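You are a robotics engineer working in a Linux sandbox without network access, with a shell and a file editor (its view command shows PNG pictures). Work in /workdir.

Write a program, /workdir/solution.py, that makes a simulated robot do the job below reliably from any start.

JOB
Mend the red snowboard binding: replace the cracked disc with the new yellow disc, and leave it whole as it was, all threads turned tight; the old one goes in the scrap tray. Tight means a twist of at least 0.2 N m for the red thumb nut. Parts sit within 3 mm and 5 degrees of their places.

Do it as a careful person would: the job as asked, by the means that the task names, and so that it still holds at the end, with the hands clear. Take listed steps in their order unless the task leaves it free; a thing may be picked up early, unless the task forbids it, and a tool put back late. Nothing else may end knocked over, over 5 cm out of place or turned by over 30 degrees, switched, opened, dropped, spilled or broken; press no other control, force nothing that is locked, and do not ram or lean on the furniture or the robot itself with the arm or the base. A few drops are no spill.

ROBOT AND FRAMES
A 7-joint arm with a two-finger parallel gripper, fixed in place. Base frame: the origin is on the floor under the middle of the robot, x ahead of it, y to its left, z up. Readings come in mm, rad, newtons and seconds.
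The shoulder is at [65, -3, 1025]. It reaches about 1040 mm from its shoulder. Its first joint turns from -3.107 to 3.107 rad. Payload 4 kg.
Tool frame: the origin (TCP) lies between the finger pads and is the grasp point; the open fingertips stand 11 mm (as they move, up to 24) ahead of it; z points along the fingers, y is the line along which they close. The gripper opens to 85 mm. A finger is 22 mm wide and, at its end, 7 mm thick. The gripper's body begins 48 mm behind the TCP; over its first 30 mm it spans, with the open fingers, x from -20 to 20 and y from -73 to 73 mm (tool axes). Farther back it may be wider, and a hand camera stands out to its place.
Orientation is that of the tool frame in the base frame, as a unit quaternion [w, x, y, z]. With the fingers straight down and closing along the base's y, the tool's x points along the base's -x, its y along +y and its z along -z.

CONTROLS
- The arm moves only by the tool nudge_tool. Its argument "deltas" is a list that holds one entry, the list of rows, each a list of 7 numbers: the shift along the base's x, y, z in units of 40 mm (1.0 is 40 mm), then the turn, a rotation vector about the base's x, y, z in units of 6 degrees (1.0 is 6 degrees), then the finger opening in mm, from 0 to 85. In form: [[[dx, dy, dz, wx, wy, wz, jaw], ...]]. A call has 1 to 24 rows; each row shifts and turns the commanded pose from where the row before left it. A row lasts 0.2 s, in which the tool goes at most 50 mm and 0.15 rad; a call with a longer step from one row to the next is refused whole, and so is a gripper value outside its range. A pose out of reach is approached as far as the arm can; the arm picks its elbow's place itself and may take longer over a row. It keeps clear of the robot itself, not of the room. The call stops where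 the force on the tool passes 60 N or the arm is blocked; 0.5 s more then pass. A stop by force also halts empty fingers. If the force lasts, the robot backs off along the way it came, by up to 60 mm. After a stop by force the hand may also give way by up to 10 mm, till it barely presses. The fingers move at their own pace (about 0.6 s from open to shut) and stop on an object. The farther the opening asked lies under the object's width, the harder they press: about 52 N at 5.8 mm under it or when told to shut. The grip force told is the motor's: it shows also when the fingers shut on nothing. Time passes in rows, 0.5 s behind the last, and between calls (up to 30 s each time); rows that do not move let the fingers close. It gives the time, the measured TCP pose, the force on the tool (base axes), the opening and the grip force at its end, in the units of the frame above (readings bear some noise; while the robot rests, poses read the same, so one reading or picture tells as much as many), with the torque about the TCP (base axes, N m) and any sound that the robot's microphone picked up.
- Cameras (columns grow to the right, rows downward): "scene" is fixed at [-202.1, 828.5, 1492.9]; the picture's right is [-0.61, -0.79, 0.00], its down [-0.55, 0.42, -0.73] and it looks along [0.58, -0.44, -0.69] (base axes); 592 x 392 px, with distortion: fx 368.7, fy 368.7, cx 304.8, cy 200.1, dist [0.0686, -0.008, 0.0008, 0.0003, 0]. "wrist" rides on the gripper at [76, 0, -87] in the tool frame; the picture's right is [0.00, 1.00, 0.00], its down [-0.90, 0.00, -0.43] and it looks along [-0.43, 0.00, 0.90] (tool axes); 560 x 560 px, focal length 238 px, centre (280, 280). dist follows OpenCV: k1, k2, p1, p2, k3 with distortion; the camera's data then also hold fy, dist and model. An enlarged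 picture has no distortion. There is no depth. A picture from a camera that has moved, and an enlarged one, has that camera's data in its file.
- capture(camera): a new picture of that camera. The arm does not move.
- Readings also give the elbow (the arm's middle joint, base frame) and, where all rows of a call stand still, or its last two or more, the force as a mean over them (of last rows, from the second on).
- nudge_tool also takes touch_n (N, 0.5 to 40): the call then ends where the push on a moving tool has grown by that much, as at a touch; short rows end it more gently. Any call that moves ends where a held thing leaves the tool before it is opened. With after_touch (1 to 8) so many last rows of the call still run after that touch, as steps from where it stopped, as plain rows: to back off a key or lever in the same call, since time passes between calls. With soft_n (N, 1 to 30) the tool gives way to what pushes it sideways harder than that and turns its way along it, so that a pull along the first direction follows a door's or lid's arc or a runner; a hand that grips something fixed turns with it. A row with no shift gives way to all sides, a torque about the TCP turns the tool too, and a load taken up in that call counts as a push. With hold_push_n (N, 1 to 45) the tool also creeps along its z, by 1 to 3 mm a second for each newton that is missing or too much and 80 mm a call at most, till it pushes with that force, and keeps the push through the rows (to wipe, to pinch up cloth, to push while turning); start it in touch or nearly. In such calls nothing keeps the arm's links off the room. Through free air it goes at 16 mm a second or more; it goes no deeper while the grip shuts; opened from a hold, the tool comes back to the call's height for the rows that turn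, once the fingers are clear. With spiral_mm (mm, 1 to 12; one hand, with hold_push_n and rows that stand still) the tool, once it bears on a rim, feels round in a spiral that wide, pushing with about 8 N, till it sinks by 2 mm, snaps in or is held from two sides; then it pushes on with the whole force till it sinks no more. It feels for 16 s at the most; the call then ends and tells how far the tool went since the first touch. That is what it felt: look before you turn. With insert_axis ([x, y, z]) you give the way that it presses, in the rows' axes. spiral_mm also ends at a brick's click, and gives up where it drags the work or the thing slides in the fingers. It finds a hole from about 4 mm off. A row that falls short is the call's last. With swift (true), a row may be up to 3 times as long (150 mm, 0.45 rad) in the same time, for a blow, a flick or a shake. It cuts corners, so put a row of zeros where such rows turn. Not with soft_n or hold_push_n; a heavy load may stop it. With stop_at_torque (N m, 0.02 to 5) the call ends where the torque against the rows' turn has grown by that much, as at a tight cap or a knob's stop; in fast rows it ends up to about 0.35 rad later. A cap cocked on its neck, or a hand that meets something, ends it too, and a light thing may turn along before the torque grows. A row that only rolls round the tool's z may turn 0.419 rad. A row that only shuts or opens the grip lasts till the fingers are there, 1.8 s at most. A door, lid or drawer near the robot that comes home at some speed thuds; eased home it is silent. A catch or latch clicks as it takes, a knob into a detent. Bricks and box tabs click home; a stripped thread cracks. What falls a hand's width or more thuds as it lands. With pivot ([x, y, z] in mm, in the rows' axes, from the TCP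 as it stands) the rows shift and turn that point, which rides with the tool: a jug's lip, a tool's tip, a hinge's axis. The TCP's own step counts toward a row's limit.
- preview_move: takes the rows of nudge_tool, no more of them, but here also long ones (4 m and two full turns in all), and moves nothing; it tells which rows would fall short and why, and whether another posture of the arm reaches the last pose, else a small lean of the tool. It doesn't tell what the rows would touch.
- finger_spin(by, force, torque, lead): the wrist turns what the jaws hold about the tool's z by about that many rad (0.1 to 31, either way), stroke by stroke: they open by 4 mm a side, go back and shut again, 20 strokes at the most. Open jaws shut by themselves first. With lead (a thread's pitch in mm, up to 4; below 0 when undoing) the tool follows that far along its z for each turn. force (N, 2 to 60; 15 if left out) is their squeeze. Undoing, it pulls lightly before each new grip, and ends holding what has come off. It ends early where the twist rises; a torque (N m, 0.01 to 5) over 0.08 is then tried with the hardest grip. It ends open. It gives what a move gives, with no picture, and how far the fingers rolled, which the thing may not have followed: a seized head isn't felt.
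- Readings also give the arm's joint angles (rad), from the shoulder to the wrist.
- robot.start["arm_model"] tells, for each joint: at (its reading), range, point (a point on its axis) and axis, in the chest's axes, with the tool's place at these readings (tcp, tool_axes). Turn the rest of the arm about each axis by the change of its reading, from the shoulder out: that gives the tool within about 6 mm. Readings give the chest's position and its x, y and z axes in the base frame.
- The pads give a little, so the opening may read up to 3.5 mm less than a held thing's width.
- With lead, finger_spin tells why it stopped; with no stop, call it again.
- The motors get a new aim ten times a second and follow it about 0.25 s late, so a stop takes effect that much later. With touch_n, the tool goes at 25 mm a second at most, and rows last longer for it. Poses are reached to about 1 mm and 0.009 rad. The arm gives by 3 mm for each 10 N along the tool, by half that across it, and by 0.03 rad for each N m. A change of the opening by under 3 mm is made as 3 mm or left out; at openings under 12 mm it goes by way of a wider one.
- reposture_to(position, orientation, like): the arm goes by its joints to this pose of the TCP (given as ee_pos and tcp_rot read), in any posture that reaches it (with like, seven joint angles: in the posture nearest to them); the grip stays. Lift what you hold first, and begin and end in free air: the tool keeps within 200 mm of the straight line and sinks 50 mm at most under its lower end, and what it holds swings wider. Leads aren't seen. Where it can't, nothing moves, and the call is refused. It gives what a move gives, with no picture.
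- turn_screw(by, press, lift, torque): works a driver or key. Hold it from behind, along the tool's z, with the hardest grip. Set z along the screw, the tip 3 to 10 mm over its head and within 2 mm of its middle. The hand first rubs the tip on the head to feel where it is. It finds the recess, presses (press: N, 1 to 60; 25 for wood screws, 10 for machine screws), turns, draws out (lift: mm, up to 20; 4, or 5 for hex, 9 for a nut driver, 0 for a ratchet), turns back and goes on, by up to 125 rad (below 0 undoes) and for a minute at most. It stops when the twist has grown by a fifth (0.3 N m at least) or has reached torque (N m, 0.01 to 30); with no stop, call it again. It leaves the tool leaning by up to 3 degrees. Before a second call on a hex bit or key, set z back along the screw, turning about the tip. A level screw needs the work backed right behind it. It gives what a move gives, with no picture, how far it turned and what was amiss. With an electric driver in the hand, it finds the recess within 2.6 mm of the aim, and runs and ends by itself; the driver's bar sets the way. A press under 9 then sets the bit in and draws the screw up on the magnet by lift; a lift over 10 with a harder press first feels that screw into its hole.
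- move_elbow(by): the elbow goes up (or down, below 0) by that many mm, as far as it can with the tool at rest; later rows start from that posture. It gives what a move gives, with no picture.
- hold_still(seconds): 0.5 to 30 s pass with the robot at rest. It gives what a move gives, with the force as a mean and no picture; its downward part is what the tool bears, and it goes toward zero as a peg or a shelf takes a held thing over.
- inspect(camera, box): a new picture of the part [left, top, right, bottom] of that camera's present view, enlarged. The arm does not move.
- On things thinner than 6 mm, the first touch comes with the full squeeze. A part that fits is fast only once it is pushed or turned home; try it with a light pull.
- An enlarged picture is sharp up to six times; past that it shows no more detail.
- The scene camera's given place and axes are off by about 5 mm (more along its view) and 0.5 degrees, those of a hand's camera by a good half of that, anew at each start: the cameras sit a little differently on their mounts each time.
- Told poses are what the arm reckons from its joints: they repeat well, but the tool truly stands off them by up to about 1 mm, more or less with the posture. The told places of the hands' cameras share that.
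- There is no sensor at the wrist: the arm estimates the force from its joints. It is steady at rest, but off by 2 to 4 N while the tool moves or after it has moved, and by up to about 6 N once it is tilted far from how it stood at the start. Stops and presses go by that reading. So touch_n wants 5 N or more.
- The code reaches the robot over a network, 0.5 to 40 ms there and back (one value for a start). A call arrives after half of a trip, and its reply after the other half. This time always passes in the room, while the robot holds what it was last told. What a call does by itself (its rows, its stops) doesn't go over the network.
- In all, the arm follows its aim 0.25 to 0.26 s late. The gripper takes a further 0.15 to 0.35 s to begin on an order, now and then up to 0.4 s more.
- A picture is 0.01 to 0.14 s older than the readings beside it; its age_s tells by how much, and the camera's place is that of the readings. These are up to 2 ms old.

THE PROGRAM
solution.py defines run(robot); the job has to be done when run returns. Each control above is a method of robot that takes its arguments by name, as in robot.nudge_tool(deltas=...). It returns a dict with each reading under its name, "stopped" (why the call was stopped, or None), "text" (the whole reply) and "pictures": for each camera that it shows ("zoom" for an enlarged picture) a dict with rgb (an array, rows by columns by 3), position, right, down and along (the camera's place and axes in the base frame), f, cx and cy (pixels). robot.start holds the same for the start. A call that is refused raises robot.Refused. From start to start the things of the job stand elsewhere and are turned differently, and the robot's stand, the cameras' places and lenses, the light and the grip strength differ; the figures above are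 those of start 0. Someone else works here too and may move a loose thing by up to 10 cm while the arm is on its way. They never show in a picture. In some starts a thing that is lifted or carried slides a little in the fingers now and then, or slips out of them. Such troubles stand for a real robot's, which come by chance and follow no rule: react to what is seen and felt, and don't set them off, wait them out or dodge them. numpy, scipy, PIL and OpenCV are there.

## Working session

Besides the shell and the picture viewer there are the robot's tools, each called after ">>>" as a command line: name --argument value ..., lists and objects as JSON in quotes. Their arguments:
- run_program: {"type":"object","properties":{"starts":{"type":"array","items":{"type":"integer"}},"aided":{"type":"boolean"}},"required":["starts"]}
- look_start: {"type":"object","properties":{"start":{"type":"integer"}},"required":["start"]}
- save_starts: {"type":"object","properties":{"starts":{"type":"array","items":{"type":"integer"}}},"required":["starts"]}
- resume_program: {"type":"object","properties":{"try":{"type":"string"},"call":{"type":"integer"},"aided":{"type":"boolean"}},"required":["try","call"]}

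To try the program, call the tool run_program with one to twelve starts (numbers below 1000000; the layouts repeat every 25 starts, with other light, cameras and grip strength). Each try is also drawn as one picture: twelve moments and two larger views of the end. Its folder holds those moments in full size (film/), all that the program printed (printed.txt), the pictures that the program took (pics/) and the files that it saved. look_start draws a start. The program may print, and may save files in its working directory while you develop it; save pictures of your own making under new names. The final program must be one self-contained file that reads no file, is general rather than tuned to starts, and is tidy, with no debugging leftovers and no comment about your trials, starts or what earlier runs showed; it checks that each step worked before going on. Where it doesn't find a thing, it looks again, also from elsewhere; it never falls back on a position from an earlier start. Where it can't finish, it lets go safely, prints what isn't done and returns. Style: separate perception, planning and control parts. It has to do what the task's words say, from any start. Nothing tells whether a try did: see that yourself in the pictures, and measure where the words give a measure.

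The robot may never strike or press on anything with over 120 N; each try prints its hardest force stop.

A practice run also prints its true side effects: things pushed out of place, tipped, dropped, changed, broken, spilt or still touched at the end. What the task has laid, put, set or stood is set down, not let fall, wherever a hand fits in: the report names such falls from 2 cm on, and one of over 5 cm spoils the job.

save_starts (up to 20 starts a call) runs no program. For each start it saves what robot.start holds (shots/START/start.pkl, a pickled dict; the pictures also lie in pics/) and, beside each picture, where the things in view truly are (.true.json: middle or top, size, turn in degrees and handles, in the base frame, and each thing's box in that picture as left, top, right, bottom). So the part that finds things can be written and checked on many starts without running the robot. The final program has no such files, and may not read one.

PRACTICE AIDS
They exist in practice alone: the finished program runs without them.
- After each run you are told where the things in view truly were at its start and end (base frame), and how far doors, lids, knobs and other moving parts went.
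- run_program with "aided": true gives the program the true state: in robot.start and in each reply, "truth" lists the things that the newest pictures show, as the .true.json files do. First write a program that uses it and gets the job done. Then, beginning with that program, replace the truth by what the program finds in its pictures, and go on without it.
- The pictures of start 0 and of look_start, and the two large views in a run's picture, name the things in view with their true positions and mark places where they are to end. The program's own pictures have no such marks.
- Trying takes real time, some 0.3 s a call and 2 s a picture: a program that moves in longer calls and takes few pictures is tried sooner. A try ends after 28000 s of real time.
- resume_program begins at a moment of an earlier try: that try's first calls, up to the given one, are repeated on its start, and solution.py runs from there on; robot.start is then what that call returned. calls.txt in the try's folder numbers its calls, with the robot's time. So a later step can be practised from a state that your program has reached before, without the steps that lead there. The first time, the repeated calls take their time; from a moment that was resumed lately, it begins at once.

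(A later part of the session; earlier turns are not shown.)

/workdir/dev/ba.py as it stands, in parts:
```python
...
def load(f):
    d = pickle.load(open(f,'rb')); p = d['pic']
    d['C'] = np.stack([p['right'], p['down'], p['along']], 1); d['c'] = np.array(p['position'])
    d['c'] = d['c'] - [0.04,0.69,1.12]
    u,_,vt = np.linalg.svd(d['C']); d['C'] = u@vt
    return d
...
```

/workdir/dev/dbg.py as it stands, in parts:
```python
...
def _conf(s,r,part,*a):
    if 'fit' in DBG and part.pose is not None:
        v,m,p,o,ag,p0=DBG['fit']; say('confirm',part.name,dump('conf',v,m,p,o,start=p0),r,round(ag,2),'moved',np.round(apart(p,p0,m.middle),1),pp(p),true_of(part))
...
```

View /workdir/pics/m.png

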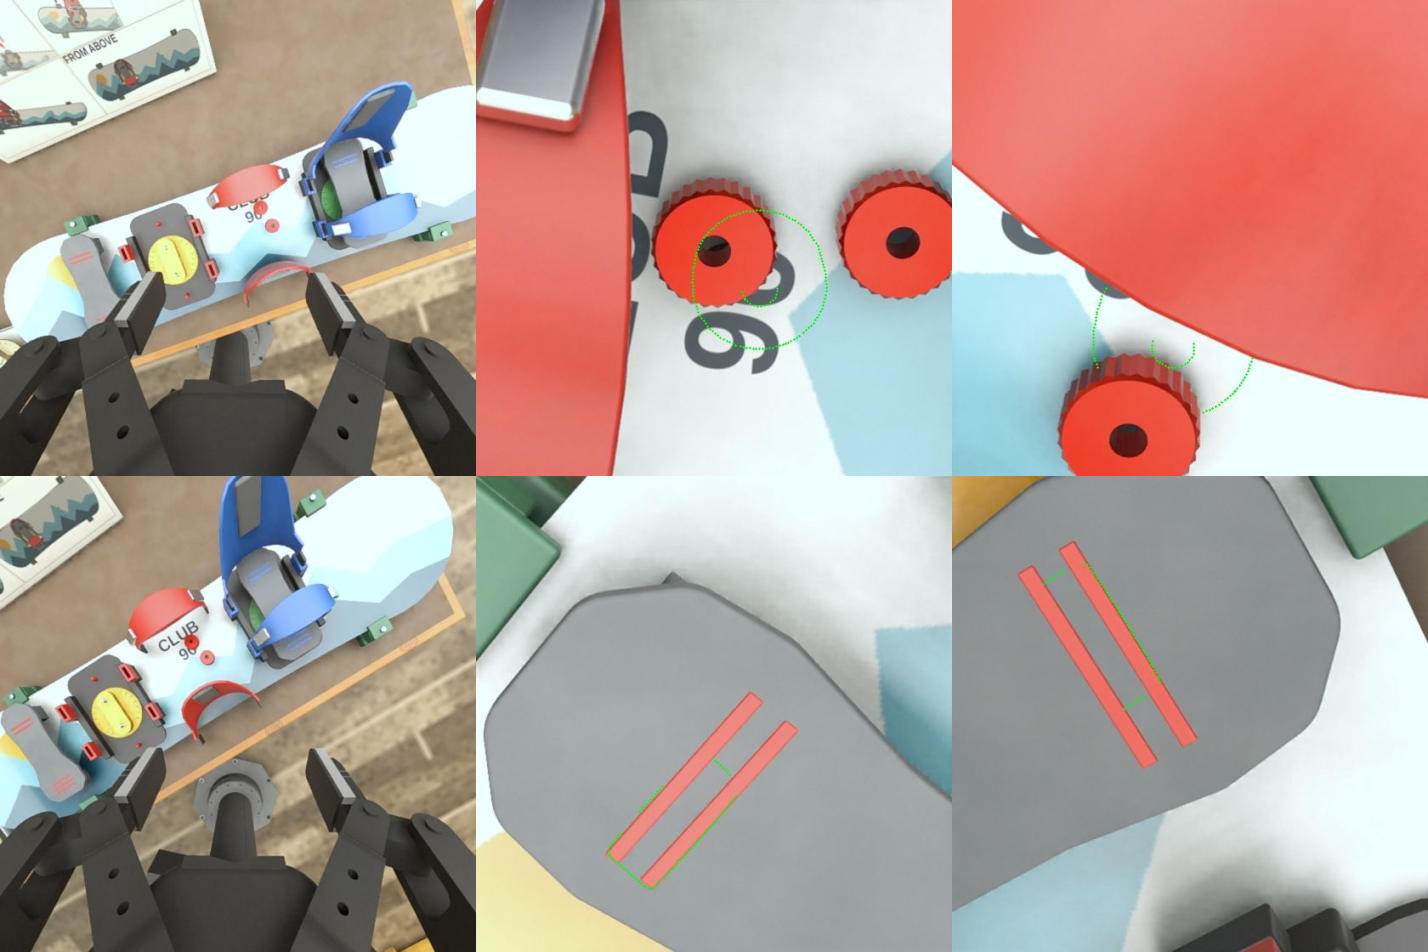

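```bash
cd /workdir; sed -n '1,/== 022_start5 /p' /tmp/b22.txt | cut -c1-175 | grep -v "search \|take False"
```

```text
== 022_start0 [1514]   Stopped: time limit. Not done: click the strap home; check the mended binding; last look. real 4844 cpu 153 
[76] in-hand 010 moved [-0.1 0. 6. ][ 0.1 0.2 -0.1] 0.95
[110] in-hand 015 moved [-3.7 1.5 29.5][ 3. 7. -5.8] 0.56
[123] confirm highback 016 False 0.0 moved [3.2 8.5] [-153.2 -152.7 -27.5][ 0.1 -0.1 -8.6] TRUTH-err [-25.3 -17.5 21.6] dyaw 29.2 tilt 0.1/81
[128] confirm highback 017 False 0.01 moved [0.9 2.2] [-151.4 -162.5 -27.6][ 0.1 -0.1 2.2] TRUTH-err [-26.1 -18.2 21.6] dyaw 29.2 tilt 0.1/81
[139] set_down FAILED p=[ -38.3 -117.4 175.3] l=[ 3. -5.] f=35 F=[-1. -0. 2.] w=85.3
[139] STOPOVER highback [-134.2 -99. 84.9][ 19.6 79.2 -24.5] -> ('[-15.4 -33.2 83.5][ 61.2 63.6 -73.1]', '[ 25.8 -62.5 40.8][155.9 0. 90. ]', 2) 3s
[197] STOPOVER highback [-19.3 -33.4 84.7][ 61.9 62.3 -70.9] -> ('[-152.7 -160. -35.5][0. 0. 0.]', '[ 43. -63.3 62.7][-15.6 143.3 5.1]', 6) 5s
[220] in-hand 026 moved [-0. 0.1 3.1][-1.2 -0.5 0.2] 0.82
[288] MISSED footbed 54 29.9
[342] INJECT drop footbed p=[-31.6 78.5 77.1] l=[ 3. -7.] f=7 F=[-0. -1. 0.] w=68.0
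[342] EXC in set_down Slipped() p=[-31.6 78.5 77.1] l=[ 3. -7.] f=7 F=[-0. -1. 0.] w=68.0
[355] STOPOVER footbed [-51.7 47.3 -1. ][ 12.1 -23.3 -12.1] -> ('[ -4.7 135. -5. ][0. 0. 0.]', '[-55.7 0. 33.8][178.5 0. -23.5]', 17) 0s
[698] ! stopped in row 8: the held thing left the tool
[698] EXC in travel Slipped() p=[-23.7 128.7 76. ] l=[-0. -0.] f=10 F=[-1. -2. 0.] w=0.0
[771] ! stopped in row 16: the held thing left the tool
[771] EXC in travel Slipped() p=[155.3 -1. 55.3] l=[-0. -8.] f=-6 F=[ 0. -1. 0.] w=0.0
[1190] screw_on FAILED
[1309] in-hand 091 moved [-0. 0.1 0.5][ 0. 3.3 -0.1] 0.94
[1514] EXC in take Trouble('time limit') p=[ 82.3 -58. 149.2] l=[24. -5.] f=62 F=[ 0. 1. -1.] w=29.9
== 022_start1 [1501]   Stopped: time limit. Not done: click the strap home; check the mended binding; last look. real 4885 cpu 333 
[800] INJECT drop footbed p=[10.5 44.6 82.6] l=[ 0. -0.] f=0 F=[-1. -0. -0.] w=68.4
[800] EXC in click_home Slipped() p=[10.5 44.6 82.6] l=[ 0. -0.] f=0 F=[-1. -0. -0.] w=68.4
[1012] INJECT drop highback p=[ 38.4 -89.9 150. ] l=[24. -4.] f=62 F=[-1. -0. 1.] w=20.1
[1012] EXC in click_home Slipped() p=[ 38.4 -89.9 150. ] l=[24. -4.] f=62 F=[-1. -0. 1.] w=20.1
[1028] STOPOVER highback [ -73.1 -121.3 84. ][14.4 79.9 2.4] -> ('[ -84.9 -161.9 83.6][14.4 79.9 2.4]', '[23.8 62.5 34.6][133.8 0. 120.4]', 1) 3s
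[1083] confirm highback 079 False 0.65 moved [2.7 2.4] [ -82.1 -157. 85.9][14.9 80.2 -0.1] TRUTH-err [-0.9 -1.6 0.9] dyaw -38.1 tilt 81.2/81
[1085] confirm highback 080 False 0.6 moved [1.3 2. ] [ -83.7 -158.8 84.9][15.3 79.9 0.4] TRUTH-err [-0.9 -1.6 0.9] dyaw -38.1 tilt 81.2/81
[1096] STOPOVER highback [ -83.4 -151.9 83.8][ 8.5 80.5 -3.3] -> ('[-12.1 -36.1 83.5][ 69.3 56.1 -76.5]', '[25.8 62.5 40.8][155.9 0. 90. ]', 2) 5s
[1149] in-hand 086 moved [ 0.8 0.5 -3.2][ 1.8 -0.5 0.2] 0.84
[1156] STOPOVER highback [-11.1 -36.3 83.9][ 69. 56.5 -76.7] -> ('[-152.7 -160. -35.5][0. 0. 0.]', '[ 44.8 -62.9 63.8][-170.8 -18.6 -42.6]', 3) 3s
[1237] confirm strap 096 False 0.0 moved [0. 0.] [ 105.3 -159.8 -18.3][0.2 0.2 0.1] TRUTH-err [-131. 43.3 31.5] dyaw -15.6 tilt 0.3/175
[1254] STOPOVER strap [ 207.7 -237.9 63.1][-141.1 105.6 -4.3] -> ('[ 97.1 -171.8 93.9][-174.2 20.8 -0.9]', '[-29.8 62.5 17.4][0. 0. 0.]', 4) 7s
[1313] STOPOVER strap [ 98. -171.9 94.5][-173.8 20.8 -0.6] -> ('[ 97.3 -172.1 93.9][-173.8 20.8 -0.6]', '[-27.6 62.5 17.5][ 0. -8. 0.]', 0) 4s
[1342] STOPOVER strap [ 97.5 -172.9 94.4][-173.4 21.5 -0.8] -> ('[ 97.1 -172.7 93.9][-173.4 21.5 -0.8]', '[-27.6 62.5 17.5][ 0. -8. 0.]', 0) 3s
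[1370] STOPOVER strap [ 96.6 -172.2 94.5][-173.3 21.2 -0.6] -> ('[ 97.2 -172.7 93.8][-173.3 21.2 -0.6]', '[-27.6 62.5 17.5][ 0. -8. 0.]', 0) 3s
[1397] confirm strap 115 False 0.5 moved [1.4 6.6] [ 94.3 -176.8 93.6][-172. 31.2 -0.8] TRUTH-err [-1.7 -3.2 -0.2] dyaw -0.6 tilt 174.6/176
[1400] STOPOVER strap [ 97.3 -174.5 93.9][-173.4 21.8 -0.6] -> ('[ 97.2 -172.8 93.8][-173.4 21.8 -0.6]', '[-29.8 62.5 17.4][0. 0. 0.]', 0) 3s
[1406] confirm strap 117 False 0.48 moved [1.7 4.3] [ 95.9 -175.2 93.7][-172.6 28.3 -0.6] TRUTH-err [-0.8 -5.7 -0.1] dyaw -1.0 tilt 174.7/175
[1417] STOPOVER strap [ 101.4 -158.8 95.4][174.4 -20.5 -1.3] -> ('[ 100.8 -165. 93.8][174.4 -20.5 -1.3]', '[-46.1 62.5 18.7][ 0. 24. 0.]', 0) 3s
[1470] STOPOVER strap [ 100.7 -165.3 94. ][174.7 -19.9 -1.1] -> ('[ 100.6 -164.9 93.8][174.7 -19.9 -1.1]', '[-37.6 62.5 17.5][ 0. -8. 0.]', 0) 3s
[1495] confirm strap 128 True 0.75 moved [1. 0.2] [ 101.2 -164.5 94.5][174.8 -20. -0.9] TRUTH-err [-0.5 0.4 0.3] dyaw 0.3 tilt 175.9/175
[1495] STOPOVER strap [ 101.2 -164.5 94.5][174.8 -20. -0.9] -> ('[ 100.4 -165.1 93.9][174.8 -20. -0.9]', '[-37.6 62.5 17.5][ 0. -8. 0.]', 0) 4s
[1501] confirm strap 129 True 0.74 moved [0.5 0.1] [ 101.2 -164.9 94.6][174.7 -20. -0.9] TRUTH-err [-0.5 -0.1 0.4] dyaw 0.3 tilt 175.8/175
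[1501] EXC in take Trouble('time limit') p=[ 56.2 -216.2 126.1] l=[-2. 9.] f=-14 F=[-1. 0. 2.] w=18.9
== 022_start2 [1021] c The binding is mended and the cracked disc lies in the scrap tray. real 3543 cpu 46 
[80] INJECT drop strap p=[ -34.9 -138.2 126.8] l=[ 1. -0.] f=90 F=[-2. 1. 1.] w=58.0
[80] EXC in set_down Slipped() p=[ -34.9 -138.2 126.8] l=[ 1. -0.] f=90 F=[-2. 1. 1.] w=58.0
== 022_start3 [1522]   Stopped: time limit. Not done: tighten a thumb nut; tighten a thumb nut; see how the baseplate lies; click the footbed home; click the highback home; cl
[89] in-hand 012 moved [ 0. -0.1 6.4][ 0.1 -0.2 0. ] 0.96
[500] in-hand 038 moved [-2.5 -0.1 0.3][-0.4 3.1 0. ] 0.92
[540] INJECT drop thumb nut p=[ 20.3 -26.8 69.3] l=[ 0. -1.] f=131 F=[ 0. 0. -1.] w=37.5
[540] EXC in start_thread Slipped() p=[ 20.3 -26.8 69.3] l=[ 0. -1.] f=131 F=[ 0. 0. -1.] w=37.5
[644] start_thread FAILED
[678] start_thread FAILED
[707] start_thread FAILED
[747] start_thread FAILED
[747] put_aside
[763] screw_on FAILED
[800] start_thread FAILED
[842] start_thread FAILED
[872] start_thread FAILED
[901] start_thread FAILED
[901] put_aside
[916] screw_on FAILED
[956] start_thread FAILED
[992] start_thread FAILED
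[1019] start_thread FAILED
[1048] start_thread FAILED
[1048] put_aside
[1064] screw_on FAILED
[1111] start_thread FAILED
[1140] start_thread FAILED
[1180] start_thread FAILED
[1206] start_thread FAILED
[1206] put_aside
[1222] screw_on FAILED
[1261] start_thread FAILED
[1290] start_thread FAILED
[1334] start_thread FAILED
[1374] start_thread FAILED
[1374] put_aside
[1390] screw_on FAILED
[1450] start_thread FAILED
[1478] start_thread FAILED
[1489] in-hand 130 moved [ 1.1 -0.1 -4.3][-0.4 -0.8 0.8] 0.96
[1507] start_thread FAILED
[1507] EXC in start_thread Trouble('time limit') p=[25.9 1. 45. ] l=[-1. 1.] f=-150 F=[-1. 3. -2.] w=23.7
[1507] put_aside
== 022_start5 [1098] c The binding is mended and the cracked disc lies in the scrap tray. real 3835 cpu 99 
```

```bash
cd /workdir; sed -n '/== 022_start5 /,/== 022_start37/p' /tmp/b22.txt | cut -c1-175 | grep -v "search \|take False"
```

```text
== 022_start5 [1098] c The binding is mended and the cracked disc lies in the scrap tray. real 3835 cpu 99 
[105] INJECT drop highback p=[ -64.7 -196.1 152.9] l=[24. -5.] f=62 F=[-1. 0. 1.] w=20.0
[105] EXC in set_down Slipped() p=[ -64.7 -196.1 152.9] l=[24. -5.] f=62 F=[-1. 0. 1.] w=20.0
[119] STOPOVER highback [-117.2 -153.8 83.7][ 1.7 81. 3.6] -> ('[-163.2 128. -35.5][0. 0. 0.]', '[24.8 62.5 38.8][149.2 0. 100.7]', 7) 4s
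[580] confirm thumb nut 050 False 0.0 moved [0. 0.] [ -0.6 -120.3 0.7][ 0. -0. 0.1] TRUTH-err [-39. 32.5 0.2] dyaw 16.7 tilt 0.0/0
[592] STOPOVER thumb nut [ 37.7 -153. 0.2][-0. 0.1 0. ] -> ('[ -15. -120. 0.][ -0. -0. -120.]', '[-10.1 0. 27.9][179. 0. 18.8]', 35) 10s
[618] in-hand 054 moved [ 0. 0. -0.][ 0. -0. -0.] 0.0
[627] in-hand 055 moved [-10.4 0.5 6.3][-0.2 18. -1.8] 0.94
== 022_start6 [1285]   Stopped: the strap lies where the hand cannot take it. Not done: click the strap home; check the mended binding; last look. real 4217 cpu 298 
[165] INJECT drop footbed p=[ 10.4 112.1 81.4] l=[0. 0.] f=0 F=[-3. -2. 0.] w=68.0
[165] EXC in set_down Slipped() p=[ 10.4 112.1 81.4] l=[0. 0.] f=0 F=[-3. -2. 0.] w=68.0
[1091] INJECT drop highback p=[ 4. -125.5 150.6] l=[23. -4.] f=62 F=[-1. 2. 1.] w=20.0
[1091] EXC in click_home Slipped() p=[ 4. -125.5 150.6] l=[23. -4.] f=62 F=[-1. 2. 1.] w=20.0
[1106] STOPOVER highback [ -95.7 -174.4 83.9][-16.8 79.1 14.3] -> ('[-152.7 -160. -35.5][0. 0. 0.]', '[ 24.8 -62.5 38.8][149.2 0. 100.7]', 3) 3s
[1158] ! heard: thud
[1225] confirm strap 086 False 0.0 moved [0. 0.] [ 104.5 -160.5 -17.9][-0.7 -0.1 -0. ] TRUTH-err [-136.5 -31.1 54.6] dyaw -28.4 tilt 0.7/79
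[1252] STOPOVER strap [262.2 -99.5 4.5][ 18.5 -74.7 23.5] -> None 3s
[1252] make_room strap
[1252] EXC in make_room Trouble('the strap lies where the hand cannot take it') p=[ 151.1 -119.4 135. ] l=[-12. -21.] f=-24 F=[-1. -1. -1.] w=84.8
== 022_start7 [1546]   Stopped: time limit. Not done: click the strap home; check the mended binding; last look. real 4825 cpu 401 
[132] INJECT drop footbed p=[10.5 67. 80.4] l=[-0. -0.] f=-0 F=[ 1. 1. -1.] w=67.8
[132] EXC in set_down Slipped() p=[10.5 67. 80.4] l=[-0. -0.] f=-0 F=[ 1. 1. -1.] w=67.8
[439] in-hand 033 moved [ 1. -0. -3.2][-0.3 -1.1 0.7] 0.95
[630] ! stopped in row 16: the held thing left the tool
[630] EXC in travel Slipped() p=[174.8 118.4 66.4] l=[ 4. -30.] f=6 F=[ 0. -1. -1.] w=0.0
[1203] in-hand 079 moved [-0.2 -0.3 5.8][ 0.1 -0.1 0.2] 0.94
[1208] INJECT drop strap p=[-35.1 0.7 133.7] l=[-0. 0.] f=90 F=[-0. 1. 0.] w=57.3
[1208] EXC in click_home Slipped() p=[-35.1 0.7 133.7] l=[-0. 0.] f=90 F=[-0. 1. 0.] w=57.3
[1223] STOPOVER strap [-30.5 -15.5 -29.1][ 4.5 50.5 -0.2] -> ('[ -24.1 -128.3 -27.3][-22.3 48. 55.7]', '[-64.5 -5.4 90.3][-77.6 54.3 -54.3]', 3) 4s
[1257] confirm strap 083 False 0.42 moved [0.6 0.3] [-29.9 -15. -28.8][ 4.8 50.5 -0.4] TRUTH-err [-0.7 -0.2 -1.2] dyaw 4.4 tilt 50.7/52
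[1317] MISSED strap 7 11.5
[1330] STOPOVER strap [-30.2 -14.8 -28.9][ 4.8 50.4 -0.7] -> ('[ -23.7 -155.5 -27.2][ 4.8 50.4 -0.7]', '[-61.1 10.9 90.3][84.7 36. 36. ]', 10) 4s
[1368] confirm strap 090 False 0.59 moved [1.7 0.9] [-29.7 -17. -28.5][ 3.9 50.8 -0.5] TRUTH-err [-0.5 0.2 -1.1] dyaw 4.0 tilt 50.7/52
[1428] MISSED strap 7 11.5
[1441] STOPOVER strap [-30.8 -13.8 -28.4][ 5.8 50.7 -2.2] -> ('[ -9.9 -97. -26.9][ 44.3 35.2 -85.6]', '[-61.1 -10.9 90.3][ 42.5 100.2 100.2]', 17) 4s
[1482] confirm strap 097 False 0.41 moved [0.9 0.9] [-30.4 -13. -28.4][ 6.1 50.9 -3. ] TRUTH-err [-0.2 -0.4 -0.7] dyaw 4.6 tilt 51.0/52
[1546] MISSED strap 7 11.5
== 022_start8 [1100]   Stopped: the strap lies where the hand cannot take it. Not done: click the strap home; check the mended binding; last look. real 3809 cpu 193 
[109] INJECT drop highback p=[ -46.4 -178.5 151.5] l=[23. -5.] f=62 F=[ 2. -1. 2.] w=20.0
[109] EXC in set_down Slipped() p=[ -46.4 -178.5 151.5] l=[23. -5.] f=62 F=[ 2. -1. 2.] w=20.0
[163] STOPOVER highback [ -65.4 -123.7 84.7][10.7 80.2 1.4] -> ('[-16.1 -34.7 83.5][ 70. 53.5 -72. ]', '[25.8 62.5 40.8][155.9 0. 90. ]', 2) 5s
[222] confirm highback 025 False 0.57 moved [0.8 2.1] [-13.1 -35. 84.5][ 69.6 54.6 -74. ] TRUTH-err [-1.3 0.2 -0.2] dyaw 42.1 tilt 80.9/81
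[227] confirm highback 026 False 0.61 moved [1.9 1.5] [-15.5 -35.5 84.8][ 70.3 54.3 -73.3] TRUTH-err [-1.3 0.2 -0.2] dyaw 42.1 tilt 80.9/81
[238] STOPOVER highback [-11.2 -35.7 84.6][ 68.1 57.7 -75.3] -> ('[-152.7 -160. -35.5][0. 0. 0.]', '[ 43. -63.3 62.7][-166.7 -18.1 -54.2]', 3) 2s
[272] confirm highback 030 True 0.74 moved [0.4 0.3] [-10.6 -35.5 84.4][ 68.1 57.4 -75.4] TRUTH-err [-0.9 0.2 -0.2] dyaw 21.0 tilt 81.0/81
[1085] confirm strap 083 False 0.0 moved [0. 0.] [ 105.4 -160.5 -18.3][0.2 0.2 0.2] TRUTH-err [-181.8 46.9 49.7] dyaw 16.9 tilt 0.3/83
[1100] STOPOVER strap [ 309.8 -228.1 12.8][ -8. -80.6 -17.3] -> None 4s
[1100] make_room strap
[1100] EXC in make_room Trouble('the strap lies where the hand cannot take it') p=[ 202.5 -147. 134.4] l=[-34. -15.] f=-67 F=[1. 2. 1.] w=84.7
== 022_start9 [594]  E Stopped: the yellow disc lies where the hand cannot take it. Not done: fit the yellow disc; keep the baseplate straight; tighten a thumb nut; tighten a 
[112] INJECT drop highback p=[ -64.2 -196.6 150.6] l=[23. -5.] f=62 F=[-0. -1. 1.] w=20.0
[112] EXC in set_down Slipped() p=[ -64.2 -196.6 150.6] l=[23. -5.] f=62 F=[-0. -1. 1.] w=20.0
[127] STOPOVER highback [-118.7 -136.2 83.7][ 2.7 80.8 -1.6] -> ('[-13.6 -34.1 83.6][ 64.8 60.6 -74.9]', '[27. 62.5 42.6][161.8 0. 78.9]', 2) 7s
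[188] confirm highback 021 True 0.7 moved [2.4 2.3] [ -8.5 -35.1 84.6][ 64.1 61.8 -77. ] TRUTH-err [0.5 0.4 1.1] dyaw -8.1 tilt 80.7/81
[188] STOPOVER highback [ -8.5 -35.1 84.6][ 64.1 61.8 -77. ] -> ('[-152.7 -160. -35.5][0. 0. 0.]', '[ 59.2 -61.4 70.6][-150.3 -51.5 -47.5]', 4) 4s
[208] in-hand 023 moved [ 0. 1. -0.4][ 5.4 -0. -3. ] 0.87
[581] INJECT drop yellow disc p=[23.1 39.5 78.3] l=[ 3. -18.] f=9 F=[1. 0. 1.] w=43.5
[581] EXC in seat Slipped() p=[23.1 39.5 78.3] l=[ 3. -18.] f=9 F=[1. 0. 1.] w=43.5
[594] STOPOVER yellow disc [55.7 99.7 44. ][ 19.8 -178.1 5.5] -> None 1s
[594] make_room yellow disc
[594] EXC in make_room Trouble('the yellow disc lies where the hand cannot take it') p=[ 59.4 119.1 137.9] l=[ 5. -2.] f=74 F=[ 0. -0. 0.] w=85.3
== 022_start11 [1276]   Stopped: the strap lies where the hand cannot take it. Not done: click the strap home; check the mended binding; last look. real 4283 cpu 297 
[105] INJECT drop highback p=[ -13.6 -142.8 150.7] l=[23. -5.] f=62 F=[ 1. 2. -1.] w=20.1
[105] EXC in set_down Slipped() p=[ -13.6 -142.8 150.7] l=[23. -5.] f=62 F=[ 1. 2. -1.] w=20.1
[120] STOPOVER highback [-69.6 -74.3 84.2][ 25.5 78. -30.2] -> ('[-163.2 128. -35.5][0. 0. 0.]', '[24.8 62.5 38.8][149.2 0. 100.7]', 7) 4s
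[164] in-hand 019 moved [-1.1 0.8 2.6][ 0.6 0.4 -2.1] 0.87
[176] in-hand 020 moved [ 2.4 0.4 -3.1][ 1.7 -1. 0.9] 0.87
[736] confirm thumb nut 056 False 0.0 moved [0. 0.] [ 0.2 -184.6 0.4][-0.1 -0. -0.4] 
[864] confirm thumb nut 065 False 0.0 moved [0. 0.] [ 28.9 -135.2 0.5][ 0.1 -0.1 0.1] TRUTH-err [-0. -0.6 -1.1] dyaw -8.5 tilt 0.1/0
[1002] in-hand 074 moved [-0. 0. 0.][-0. -0. -0.] 0.0
[1263] confirm strap 092 False 0.0 moved [0. 0.] [ 105.1 -159.1 -18.4][ 0.1 0.1 -0. ] TRUTH-err [-172.7 -22.5 52.1] dyaw -43.6 tilt 0.1/79
[1276] STOPOVER strap [288.7 -93.4 4. ][ 28.3 -72.6 37.2] -> None 3s
[1276] make_room strap
[1276] EXC in make_room Trouble('the strap lies where the hand cannot take it') p=[174.9 -99.9 140. ] l=[-29. -28.] f=-45 F=[-1. -2. -0.] w=84.9
== 022_start37 [1008] c The binding is mended and the cracked disc lies in the scrap tray. real 3584 cpu 47 
```

```bash
cd /workdir; sed -n '/INJECT drop thumb/,/^\[765\]/p' runs/022_start3/log.txt | cut -c1-180 | head -60; echo; awk -F'[][]' '$2>=1090 && $2<=1260' runs/022_start0/log.txt | cut -c1-180 | head -50
```

```text
[540]    INJECT drop thumb nut p=[ 20.3 -26.8  69.3] l=[ 0. -1.] f=131 F=[ 0.  0. -1.] w=37.5
[540]   EXC in start_thread Slipped() p=[ 20.3 -26.8  69.3] l=[ 0. -1.] f=131 F=[ 0.  0. -1.] w=37.5
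[543]  let go p=[ 18.8 -26.2 114. ] l=[ 0. -1.] f=131 F=[-2.  1.  1.] w=33.6
[543]  search thumb nut
[547]    move_elbow {'by': 31.115968955845148} [-134.  -15. -127.  103.  -21.   48.   22.]
[550]   spots 044 [[16.0, -23.0, -10.0], [308.0, 369.0, -10.0], [276.0, 131.0, -10.0]]
[553]    move_elbow {'by': 47.79247635489955} [-156.  -33. -154.   98.  -12.   49.  -43.]
[559]   sag 22 [-153.  -35. -141.   98.  -33.   55.   88.] p=[ 17.3 -18.2 108.2] l=[ 5. -3.] f=62 F=[-1.  0. -1.] w=84.9
[560]   recognise 045 [ 18. -23.  13.] [ 17.7 -21.7 11.3][ 0.1 -0.1 20.1] 0.65 3s
[560]   recognise 046 [ 18. -23.  13.] [ 18.3 -19.4 14.6][ 30.  12. -39.8] 0.92 4s
[560]  found [ 18.3 -19.4 14.6][ 17.2 -35.6 127.1] TRUTH-err [-0.  -0.1 -0.8] dyaw -18.3 tilt 31.6/149
[592]    move_elbow {'by': 37.06995286973995} [-175.  -48. -139.   94.  -57.   79.  149.]
[593]      ! out of reach, approached as far as the arm can: row 1
[593]   sag 35 [-175.  -48. -139.   94.  -57.   79.  149.] p=[ 18.6 -55.9  73.3] l=[32.  1.] f=91 F=[-1.  2. -0.] w=33.9
[594]   confirm thumb nut 047 True 0.94 moved [0.5 4.1] [ 18.6 -19.1 14.9][ 15.6 -35.7 123.2] TRUTH-err [-0.   0.2 -0.4] dyaw -18.3 tilt 31.6/149
[595]    move_elbow {'by': 32.7446811417762} [-173.  -47. -137.   97.  -60.   77.  152.]
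[596]      ! out of reach, approached as far as the arm can: row 1
[596]   sag 38 [-173.  -47. -137.   97.  -60.   77.  152.] p=[ 16.  -54.9  74.1] l=[31. -2.] f=91 F=[0. 1. 0.] w=33.9
[604]   feel 0.8 p=[ 17.1 -32.9  37.5] l=[31. -2.] f=91 F=[-3.  0. -1.] w=33.9
[606]  take True cost 2 p=[ 17.1 -33.   37.6] l=[31. -2.] f=91 F=[-3.  0. -0.] w=24.9 goal [25. 0. 17.][ 0. 0. 60.]
[608]    in-hand 048 moved [ 0. -0.3 -0.3][ 1.2 0.1 -0.2] 0.96
[608]     load [ 17.7 -19.3 26.4][ 15.8 -36.4 127.5] TRUTH-err [0.3 1.  0.1] dyaw -17.7 tilt 31.7/149
[612]     in-hand 049 moved [-0.3 0.1 0.1][ 0.2 -0. -1.5] 0.94
[612]      load [25.1 -0.2 34.3][  0.3  -0.1 -149. ] TRUTH-err [-0.4  0.8 -0.3] dyaw -8.9 tilt 0.2/180
[614]    feel 0.9 p=[24.5 -1.2 54.8] l=[ 1. -1.] f=168 F=[-2. -0. -1.] w=24.0
[620]     in-hand 050 moved [ 0. 0. -0.][ 0.1 0. -0.7] 0.95
[620]      load [25.5 0.2 28.2][ -0.1  0.3 -149.7] TRUTH-err [ 0.   0.1 -0.4] dyaw -8.6 tilt 0.2/180
[621]    feel 0.7 p=[25.3 -0.6 54.7] l=[ 2. -1.] f=168 F=[-2. -1. -0.] w=24.0
[627]     in-hand 051 moved [0. 0. 0.][ 0. -0.1 -0.4] 0.95
[627]      load [25.6 0.4 27.7][ -0.   0.2 -150.3] TRUTH-err [-0.9  0.3  0. ] dyaw -8.3 tilt 0.2/180
[628]    feel 0.8 p=[25.3 -0.2 54.1] l=[ 2. -1.] f=167 F=[-2.  1. -3.] w=24.0
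[633]     in-hand 052 moved [ 0. -0. 0.][-0. -0. -0.4] 0.95
[633]      load [25.1 0.3 27.7][ -0.1  -0.2 -150.3] TRUTH-err [-0.4  0.2  0.1] dyaw -8.2 tilt 0.2/180
[634]    feel 0.3 p=[24.6 -0.3 46.3] l=[ 1. -0.] f=167 F=[-1.  1.  1.] w=24.0
[644]    is_held_down False p=[24.7 -0.4 49.7] l=[2. 1.] f=-153 F=[-1.  0. -4.] w=24.0
[644]   start_thread FAILED
[655]     in-hand 053 moved [ 0.2 -0.  0. ][-0.1 -0.4 -0.4] 0.95
[655]      load [25. -0.1 32.4][  0.5  -0.5 -147.3] TRUTH-err [-0.5 -0.1 -0.2] dyaw -8.3 tilt 0.5/180
[656]    feel 2.1 p=[24.6 -0.2 52.4] l=[ 1. -0.] f=169 F=[-2.  1. -2.] w=24.0
[662]     in-hand 054 moved [-0.1 -0.  0. ][-0.1 0.2 -0.4] 0.96
[662]      load [24.8 0.4 28.2][  0.2  0. -146.9] TRUTH-err [-0.7  0.3 -0.4] dyaw -7.9 tilt 0.1/180
[663]    feel 0.5 p=[24.5 -0.1 54.6] l=[ 1. -0.] f=169 F=[1. 2. 1.] w=24.0
[666]     in-hand 055 moved [ 0. -0. 0.][-0. -0.1 -0.3] 0.95
[666]      load [24.8 0.4 27.9][  0.3  -0. -147.2] TRUTH-err [-0.7  0.3 -0.7] dyaw -7.1 tilt 0.3/180
[668]    feel 0.6 p=[25.  -0.7 46.1] l=[ 1. -0.] f=169 F=[1. 2. 2.] w=24.0
[678]    is_held_down False p=[25.  -0.3 50. ] l=[1. 1.] f=-151 F=[-0.  1. -1.] w=24.0
[678]   start_thread FAILED
[688]     in-hand 056 moved [ 0. -0. -0.1][-0.1 0.2 -0.4] 0.94
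[688]      load [25.4 0.3 32.4][ -0.2  0.2 -146.1] TRUTH-err [-0.1  0.3 -0.3] dyaw -7.1 tilt 0.2/180
[690]    feel 2.6 p=[25.  -0.3 51.9] l=[1. 0.] f=169 F=[-2.  1. -1.] w=24.0
[696]     in-hand 057 moved [-0.1 -0.  0. ][-0.1 0. -0.2] 0.96
[696]      load [25.  0. 27.8][ -0.2  0.2 -146.5] TRUTH-err [-0.4 -0.1 -0.8] dyaw -7.5 tilt 0.2/180
[697]    feel 0.3 p=[24.6 -0.6 46.5] l=[1. 0.] f=169 F=[-2.  1.  0.] w=24.0
[707]    is_held_down False p=[25.2 -1.1 50. ] l=[1. 1.] f=-151 F=[-2.  0. -2.] w=24.0
[707]   start_thread FAILED
[717]     in-hand 058 moved [ 0.1 0. -0. ][ 0. -0.2 -0.2] 0.95
[717]      load [25.4 -0.4 32.2][ -0.3  -0.1 -145.8] TRUTH-err [-0.   0.6 -0.4] dyaw -6.7 tilt 0.2/179
[718]    feel 1.5 p=[25.3 -0.6 53.1] l=[1. 0.] f=169 F=[-3.  0. -1.] w=24.0
[724]     in-hand 059 moved [-0.1 -0.1 0. ][-0.2 0.1 -0.1] 0.95
[724]      load [24.8 -0.6 28. ][  0.1  0.2 -146.1] TRUTH-err [-0.7  0.3 -0.6] dyaw -7.1 tilt 0.2/180

[1128]      ! fingers rolled: 14.992 | strokes: 6
[1184]      ! fingers rolled: 9.948 | strokes: 6 | stopped: the twist at the wrist rose to the torque asked for
[1184]   tighten True p=[-24.5  -0.1  46.3] l=[1. 1.] f=-78 F=[1. 0. 1.] w=36.4
[1187]   let go p=[-23.7  -0.7  91.5] l=[1. 1.] f=-78 F=[-0. -0. -0.] w=33.1
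[1190]   confirm thumb nut 089 True 0.97 moved [0.6 0.2] [-24.7 -0.  17.5][ 0. -0. 30.2] TRUTH-err [ 0.8 -0.1  0.3] dyaw 6.5 tilt 0.0/0
[1190]  screw_on FAILED
[1193]   confirm thumb nut 090 True 0.95 moved [0.2 1.8] [-24.6  0.  17.7][ 0. -0. 28.4] TRUTH-err [0.9 0.  0.4] dyaw 6.6 tilt 0.0/0
[1198]   feel 0.4 p=[-24.8   0.2  43.4] l=[-0.  0.] f=0 F=[-0. -1.  1.] w=33.5
[1200]  take True cost 0 p=[-24.8   0.3  43.5] l=[-0.  0.] f=0 F=[-0. -0.  1.] w=24.5 goal [-25.  0. 17.][ 0. 0. 30.]
[1204]  is_held_down True p=[-24.9   0.2  43.8] l=[-0. -0.] f=157 F=[-2.  0. -5.] w=23.8
[1219]  is_held_down True p=[-24.4   0.2  45.1] l=[-0. -0.] f=157 F=[-2. -0. -2.] w=24.1
[1233]  is_held_down True p=[-24.3   0.1  46.4] l=[-0.  0.] f=157 F=[-2. -1. -3.] w=24.5
[1247]  is_held_down True p=[-24.6   0.1  47.5] l=[-0.  0.] f=157 F=[-2. -0. -2.] w=24.5
```

```bash
cd /workdir/runs/022_start3; grep -n "confirm thumb" log.txt | cut -c1-150 | head; python3 - <<'P'
import cv2,numpy as np,pickle,glob
fs=['041_conf','042_hand','047_conf','052_hand']+[f[:-4] for f in sorted(glob.glob('0[6-9]*_conf.pkl'))[:2]]
a=[]
for f in fs:
    try: a.append(pickle.load(open(f+'.pkl','rb'))['views'][0]['pic']['rgb'][...,::-1])
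    except Exception as e: print(f,e); a.append(np.zeros((560,560,3),np.uint8))
print(fs)
W=np.vstack([np.hstack(a[:3]),np.hstack(a[3:6])]); cv2.imwrite('/workdir/pics/m.png',cv2.resize(W,None,fx=.85,fy=.85,interpolation=cv2.INTER_AREA))
P
```

```text
89:[298]   confirm thumb nut 025 True 0.97 moved [1.2 0.8] [  1. -120.3  0.6][-0. -0. -0.8] TRUTH-err [0.6 0.6 0.1] dyaw 0.2 tilt 0.0/0
106:[432]   confirm thumb nut 028 True 0.94 moved [1.2 2.3] [ -1. -184.5  0.3][-0.1 0.  2.3] TRUTH-err [ 0.7  0.4 -0.2] dyaw 11.3 tilt 0.1/0
149:[523]   confirm thumb nut 042 True 0.96 moved [0.4 0.4] [  1.3 -120.4  0.9][-0. -0.1 -1.2] TRUTH-err [0.9 0.5 0.4] dyaw -0.1 tilt 0.1/0
168:[594]   confirm thumb nut 047 True 0.94 moved [0.5 4.1] [ 18.6 -19.1 14.9][ 15.6 -35.7 123.2] TRUTH-err [-0.   0.2 -0.4] dyaw -18.3 tilt 31.6/149
231:[763]     confirm thumb nut 063 True 0.97 moved [1.3 1.1] [132.7 19. -31.4][-0. -0. 61.1] TRUTH-err [ 0.2  0.  -0. ] dyaw -7.9 tilt 0.0/180
234:[765]   confirm thumb nut 064 True 0.97 moved [0.4 3.8] [133.  18.9 -31.2][-0. -0. 55.3] TRUTH-err [ 0.5 -0.1  0.2] dyaw -7.6 tilt 0.0/180
286:[916]     confirm thumb nut 077 True 0.97 moved [1.  3.7] [132.4 20.9 -31.5][ 0. -0. 56.3] TRUTH-err [  0.9   0.8 -12.1] dyaw -4.7 tilt 0.0/179
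289:[918]   confirm thumb nut 078 True 0.97 moved [0.3 3.7] [132.4 20.7 -31.3][ 0. -0.1 56.6] TRUTH-err [  1.    0.6 -11.8] dyaw -4.4 tilt 0.1/179
339:[1064]     confirm thumb nut 090 True 0.97 moved [1.7 1.6] [133.3 21. -31.5][ 0. -0. 58.4] TRUTH-err [  0.8   1.  -12.1] dyaw -5.6 tilt 0.0/179
342:[1066]   confirm thumb nut 091 True 0.97 moved [0.3 2. ] [133.5 21.1 -31.3][ 0. -0. 62.4] TRUTH-err [  1.    1.1 -11.9] dyaw -5.6 tilt 0.0/179
042_hand [Errno 2] No such file or directory: '042_hand.pkl'
['041_conf', '042_hand', '047_conf', '052_hand', '063_conf', '064_conf']
```

View /workdir/pics/m.png

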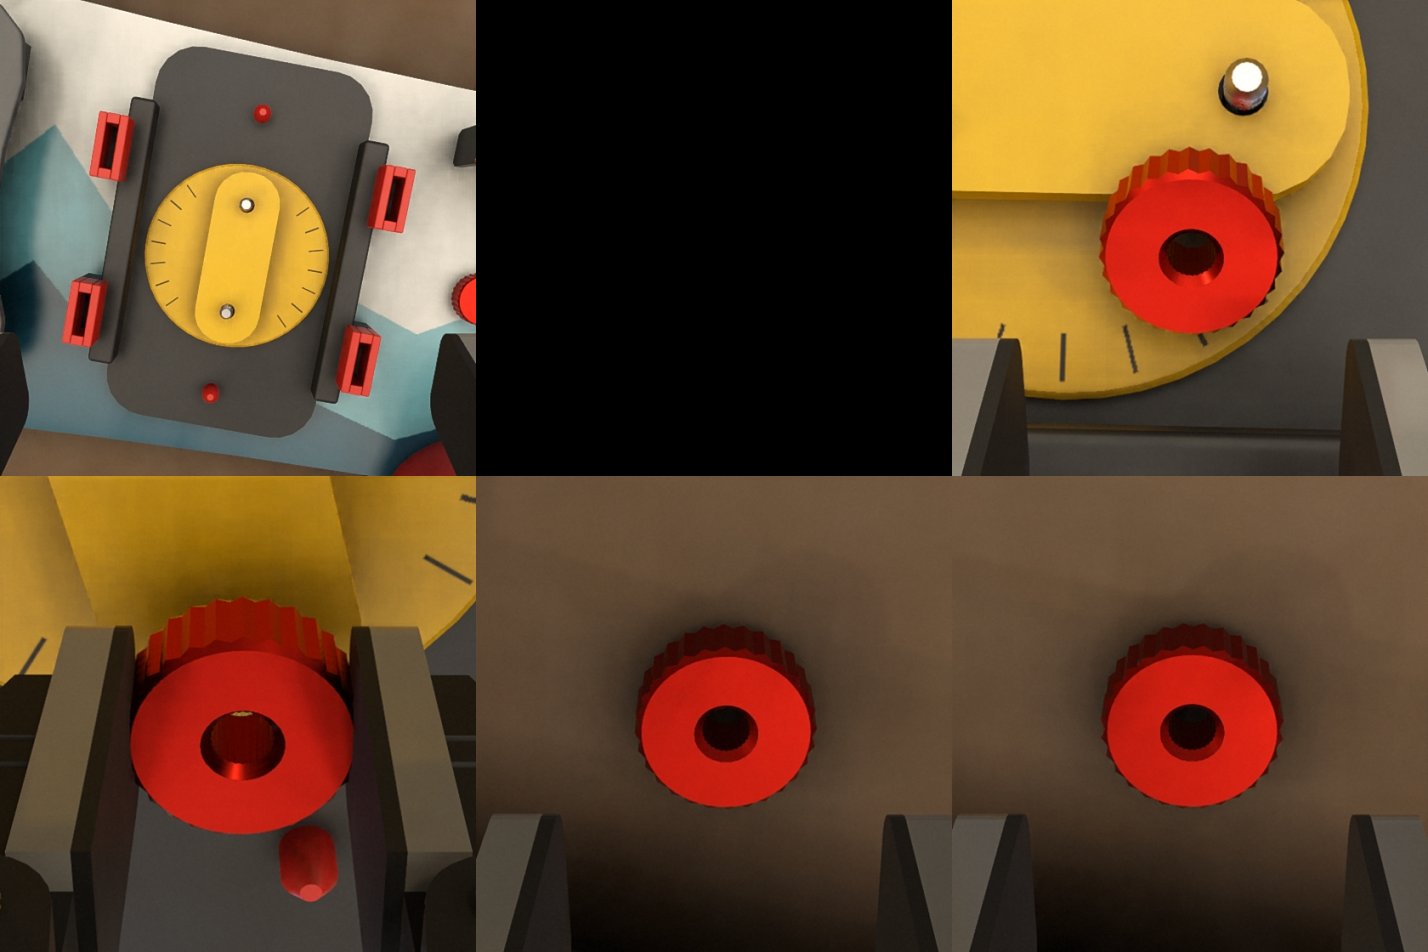

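```bash
cd /workdir/dev; cat track.py; python3 track.py 022 'red strap' 1 6 8 11 2>&1 | cut -c1-160 | head -50; awk -F'[][]' '$2>=1104 && $2<=1175' ../runs/022_start6/log.txt | cut -c1-190
```

```text
from core import *
import re
run,name=sys.argv[1],sys.argv[2]
for s in sys.argv[3:]:
    L=open(f'../runs/{run}_start{s}/log.txt').read().split('\n'); out=[]; last=None; lt=None
    for f in sorted(glob.glob(f'../runs/{run}_start{s}/*.pkl'))[3:]:
        d=pickle.load(open(f,'rb')); n=f.split('/')[-1][:3]
        t=[re.match(r'\[(\d+)',l)[1] for l in L if re.search(rf' {n} ',l) and re.search('hand|conf|spots|recog|calib',l)]
        c=sorted(tuple(S.apply(S.inv(d['frame']),x.get('centre',x.get('top'))).round().astype(int).tolist()) for x in d['truth'] or [] if x['name']==name)
        if c:
            if last is None or len(c)!=len(last) or np.abs(np.array(c)-last).max()>1: out.append(f"(seen {lt}) t{t[0] if t else '?'}:{c}"); last=np.array(c)
            lt=t[0] if t else '?'
    print(s,' '.join(out).replace(', ',','))
1 (seen None) t27:[(-35,0,57)] (seen 80) t83:[(-36,0,76)] (seen 83) t88:[(70,-160,63)] (seen 88) t94:[(70,-160,39)] (seen 1009) t1019:[(202,-203,6)] (seen 1289)
6 (seen None) t29:[(-36,-1,57)] (seen 100) t103:[(-35,0,75)] (seen 103) t108:[(69,-159,62)] (seen 108) t115:[(69,-159,39)] (seen 1153) t1162:[(206,-129,-17)]
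8 (seen None) t28:[(-34,0,58)] (seen 77) t80:[(-34,0,76)] (seen 80) t85:[(71,-160,65)] (seen 85) t91:[(72,-160,40)] (seen 106) t116:[(253,-208,-12)]
11 (seen None) t28:[(-35,1,59)] (seen 70) t73:[(-35,1,77)] (seen 73) t78:[(70,-159,65)] (seen 78) t85:[(71,-159,41)] (seen 102) t111:[(243,-137,-14)]
[1106]   recognise 076 [ -12. -151.    5.] [ 61.1 -165.9 -92.7][ -0.  -0. 161.2] 0.12 4s
[1106]   recognise 077 [ -12. -151.    5.] [ -95.7 -174.4  83.9][-16.8 79.1 14.3] 0.93 4s
[1106]  found [ -95.7 -174.4  83.9][-16.8 79.1 14.3] TRUTH-err [ 1.3 -1.   1.5] dyaw -19.5 tilt 80.6/81
[1106]  STOPOVER highback [ -95.7 -174.4  83.9][-16.8 79.1 14.3] -> ('[-152.7 -160.  -35.5][0. 0. 0.]', '[ 24.8 -62.5 38.8][149.2  0. 100.7]', 3) 3s
[1140]   confirm highback 078 True 0.93 moved [0.5 0.3] [ -95.7 -174.7  83.5][-17.  78.9 14.1] TRUTH-err [ 1.5 -1.4  1.4] dyaw -20.6 tilt 80.5/81
[1149]   feel 1.4 p=[ -33.7 -220.4   68.2] l=[-7. 10.] f=19 F=[-1.  0.  0.] w=18.9
[1151]  take True cost 3 p=[ -34.  -220.4   70.1] l=[-7. 10.] f=19 F=[-1. -1.  2.] w=5.1 goal [-152.7 -160.  -35.5][0. 0. 0.]
[1153]    in-hand 079 moved [-0.9 0.4 0.6][-0.9 0.2 2.5] 0.86
[1153]     load [ -94.9 -172.3  91.8][-16.7 78.6 11.1] TRUTH-err [ 1.2 -0.9  1.3] dyaw -28.1 tilt 80.2/81
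[1158]      ! heard: thud
[1159]    move_elbow {'by': 75.16790544135259} [-10.  64. -12. 133.  42. -72.  22.]
[1162]    in-hand 080 moved [ 1.2 -0.2 -0.9][-0.8 -0.6 -0.5] 0.83
[1162]     load [-152.5 -159.3  -8. ][-0.5 0.2 -0.7] TRUTH-err [ 0.6 -1.2  1.5] dyaw -0.1 tilt 0.6/1
[1164]   feel 1.1 p=[-129.1 -222.4   10.3] l=[  2. -69.] f=3 F=[-2. -1.  0.] w=5.1
[1165]      ! stopped in row 4: F touch
[1165]   feel 7.7 p=[-128.5 -221.9    4.6] l=[  3. -69.] f=3 F=[-3. -1.  0.] w=5.1
[1168]   let go p=[-170.6 -224.    20.5] l=[  2. -69.] f=3 F=[-3. -2.  0.] w=18.9
[1168]   confirm highback 081 True 0.86 moved [2.3 0.7] [-152.4 -158.8 -33.8][ 0.3 -0.5 -0.4] TRUTH-err [ 1.1 -1.5  1.6] dyaw 0.2 tilt 0.6/0
[1175]   confirm highback 082 True 0.94 moved [1.4 0.7] [-153.7 -157.5 -33.5][ 0.1 0.1 -0.6] TRUTH-err [ 0.6 -0.2  1.2] dyaw 0.0 tilt 0.1/0
```

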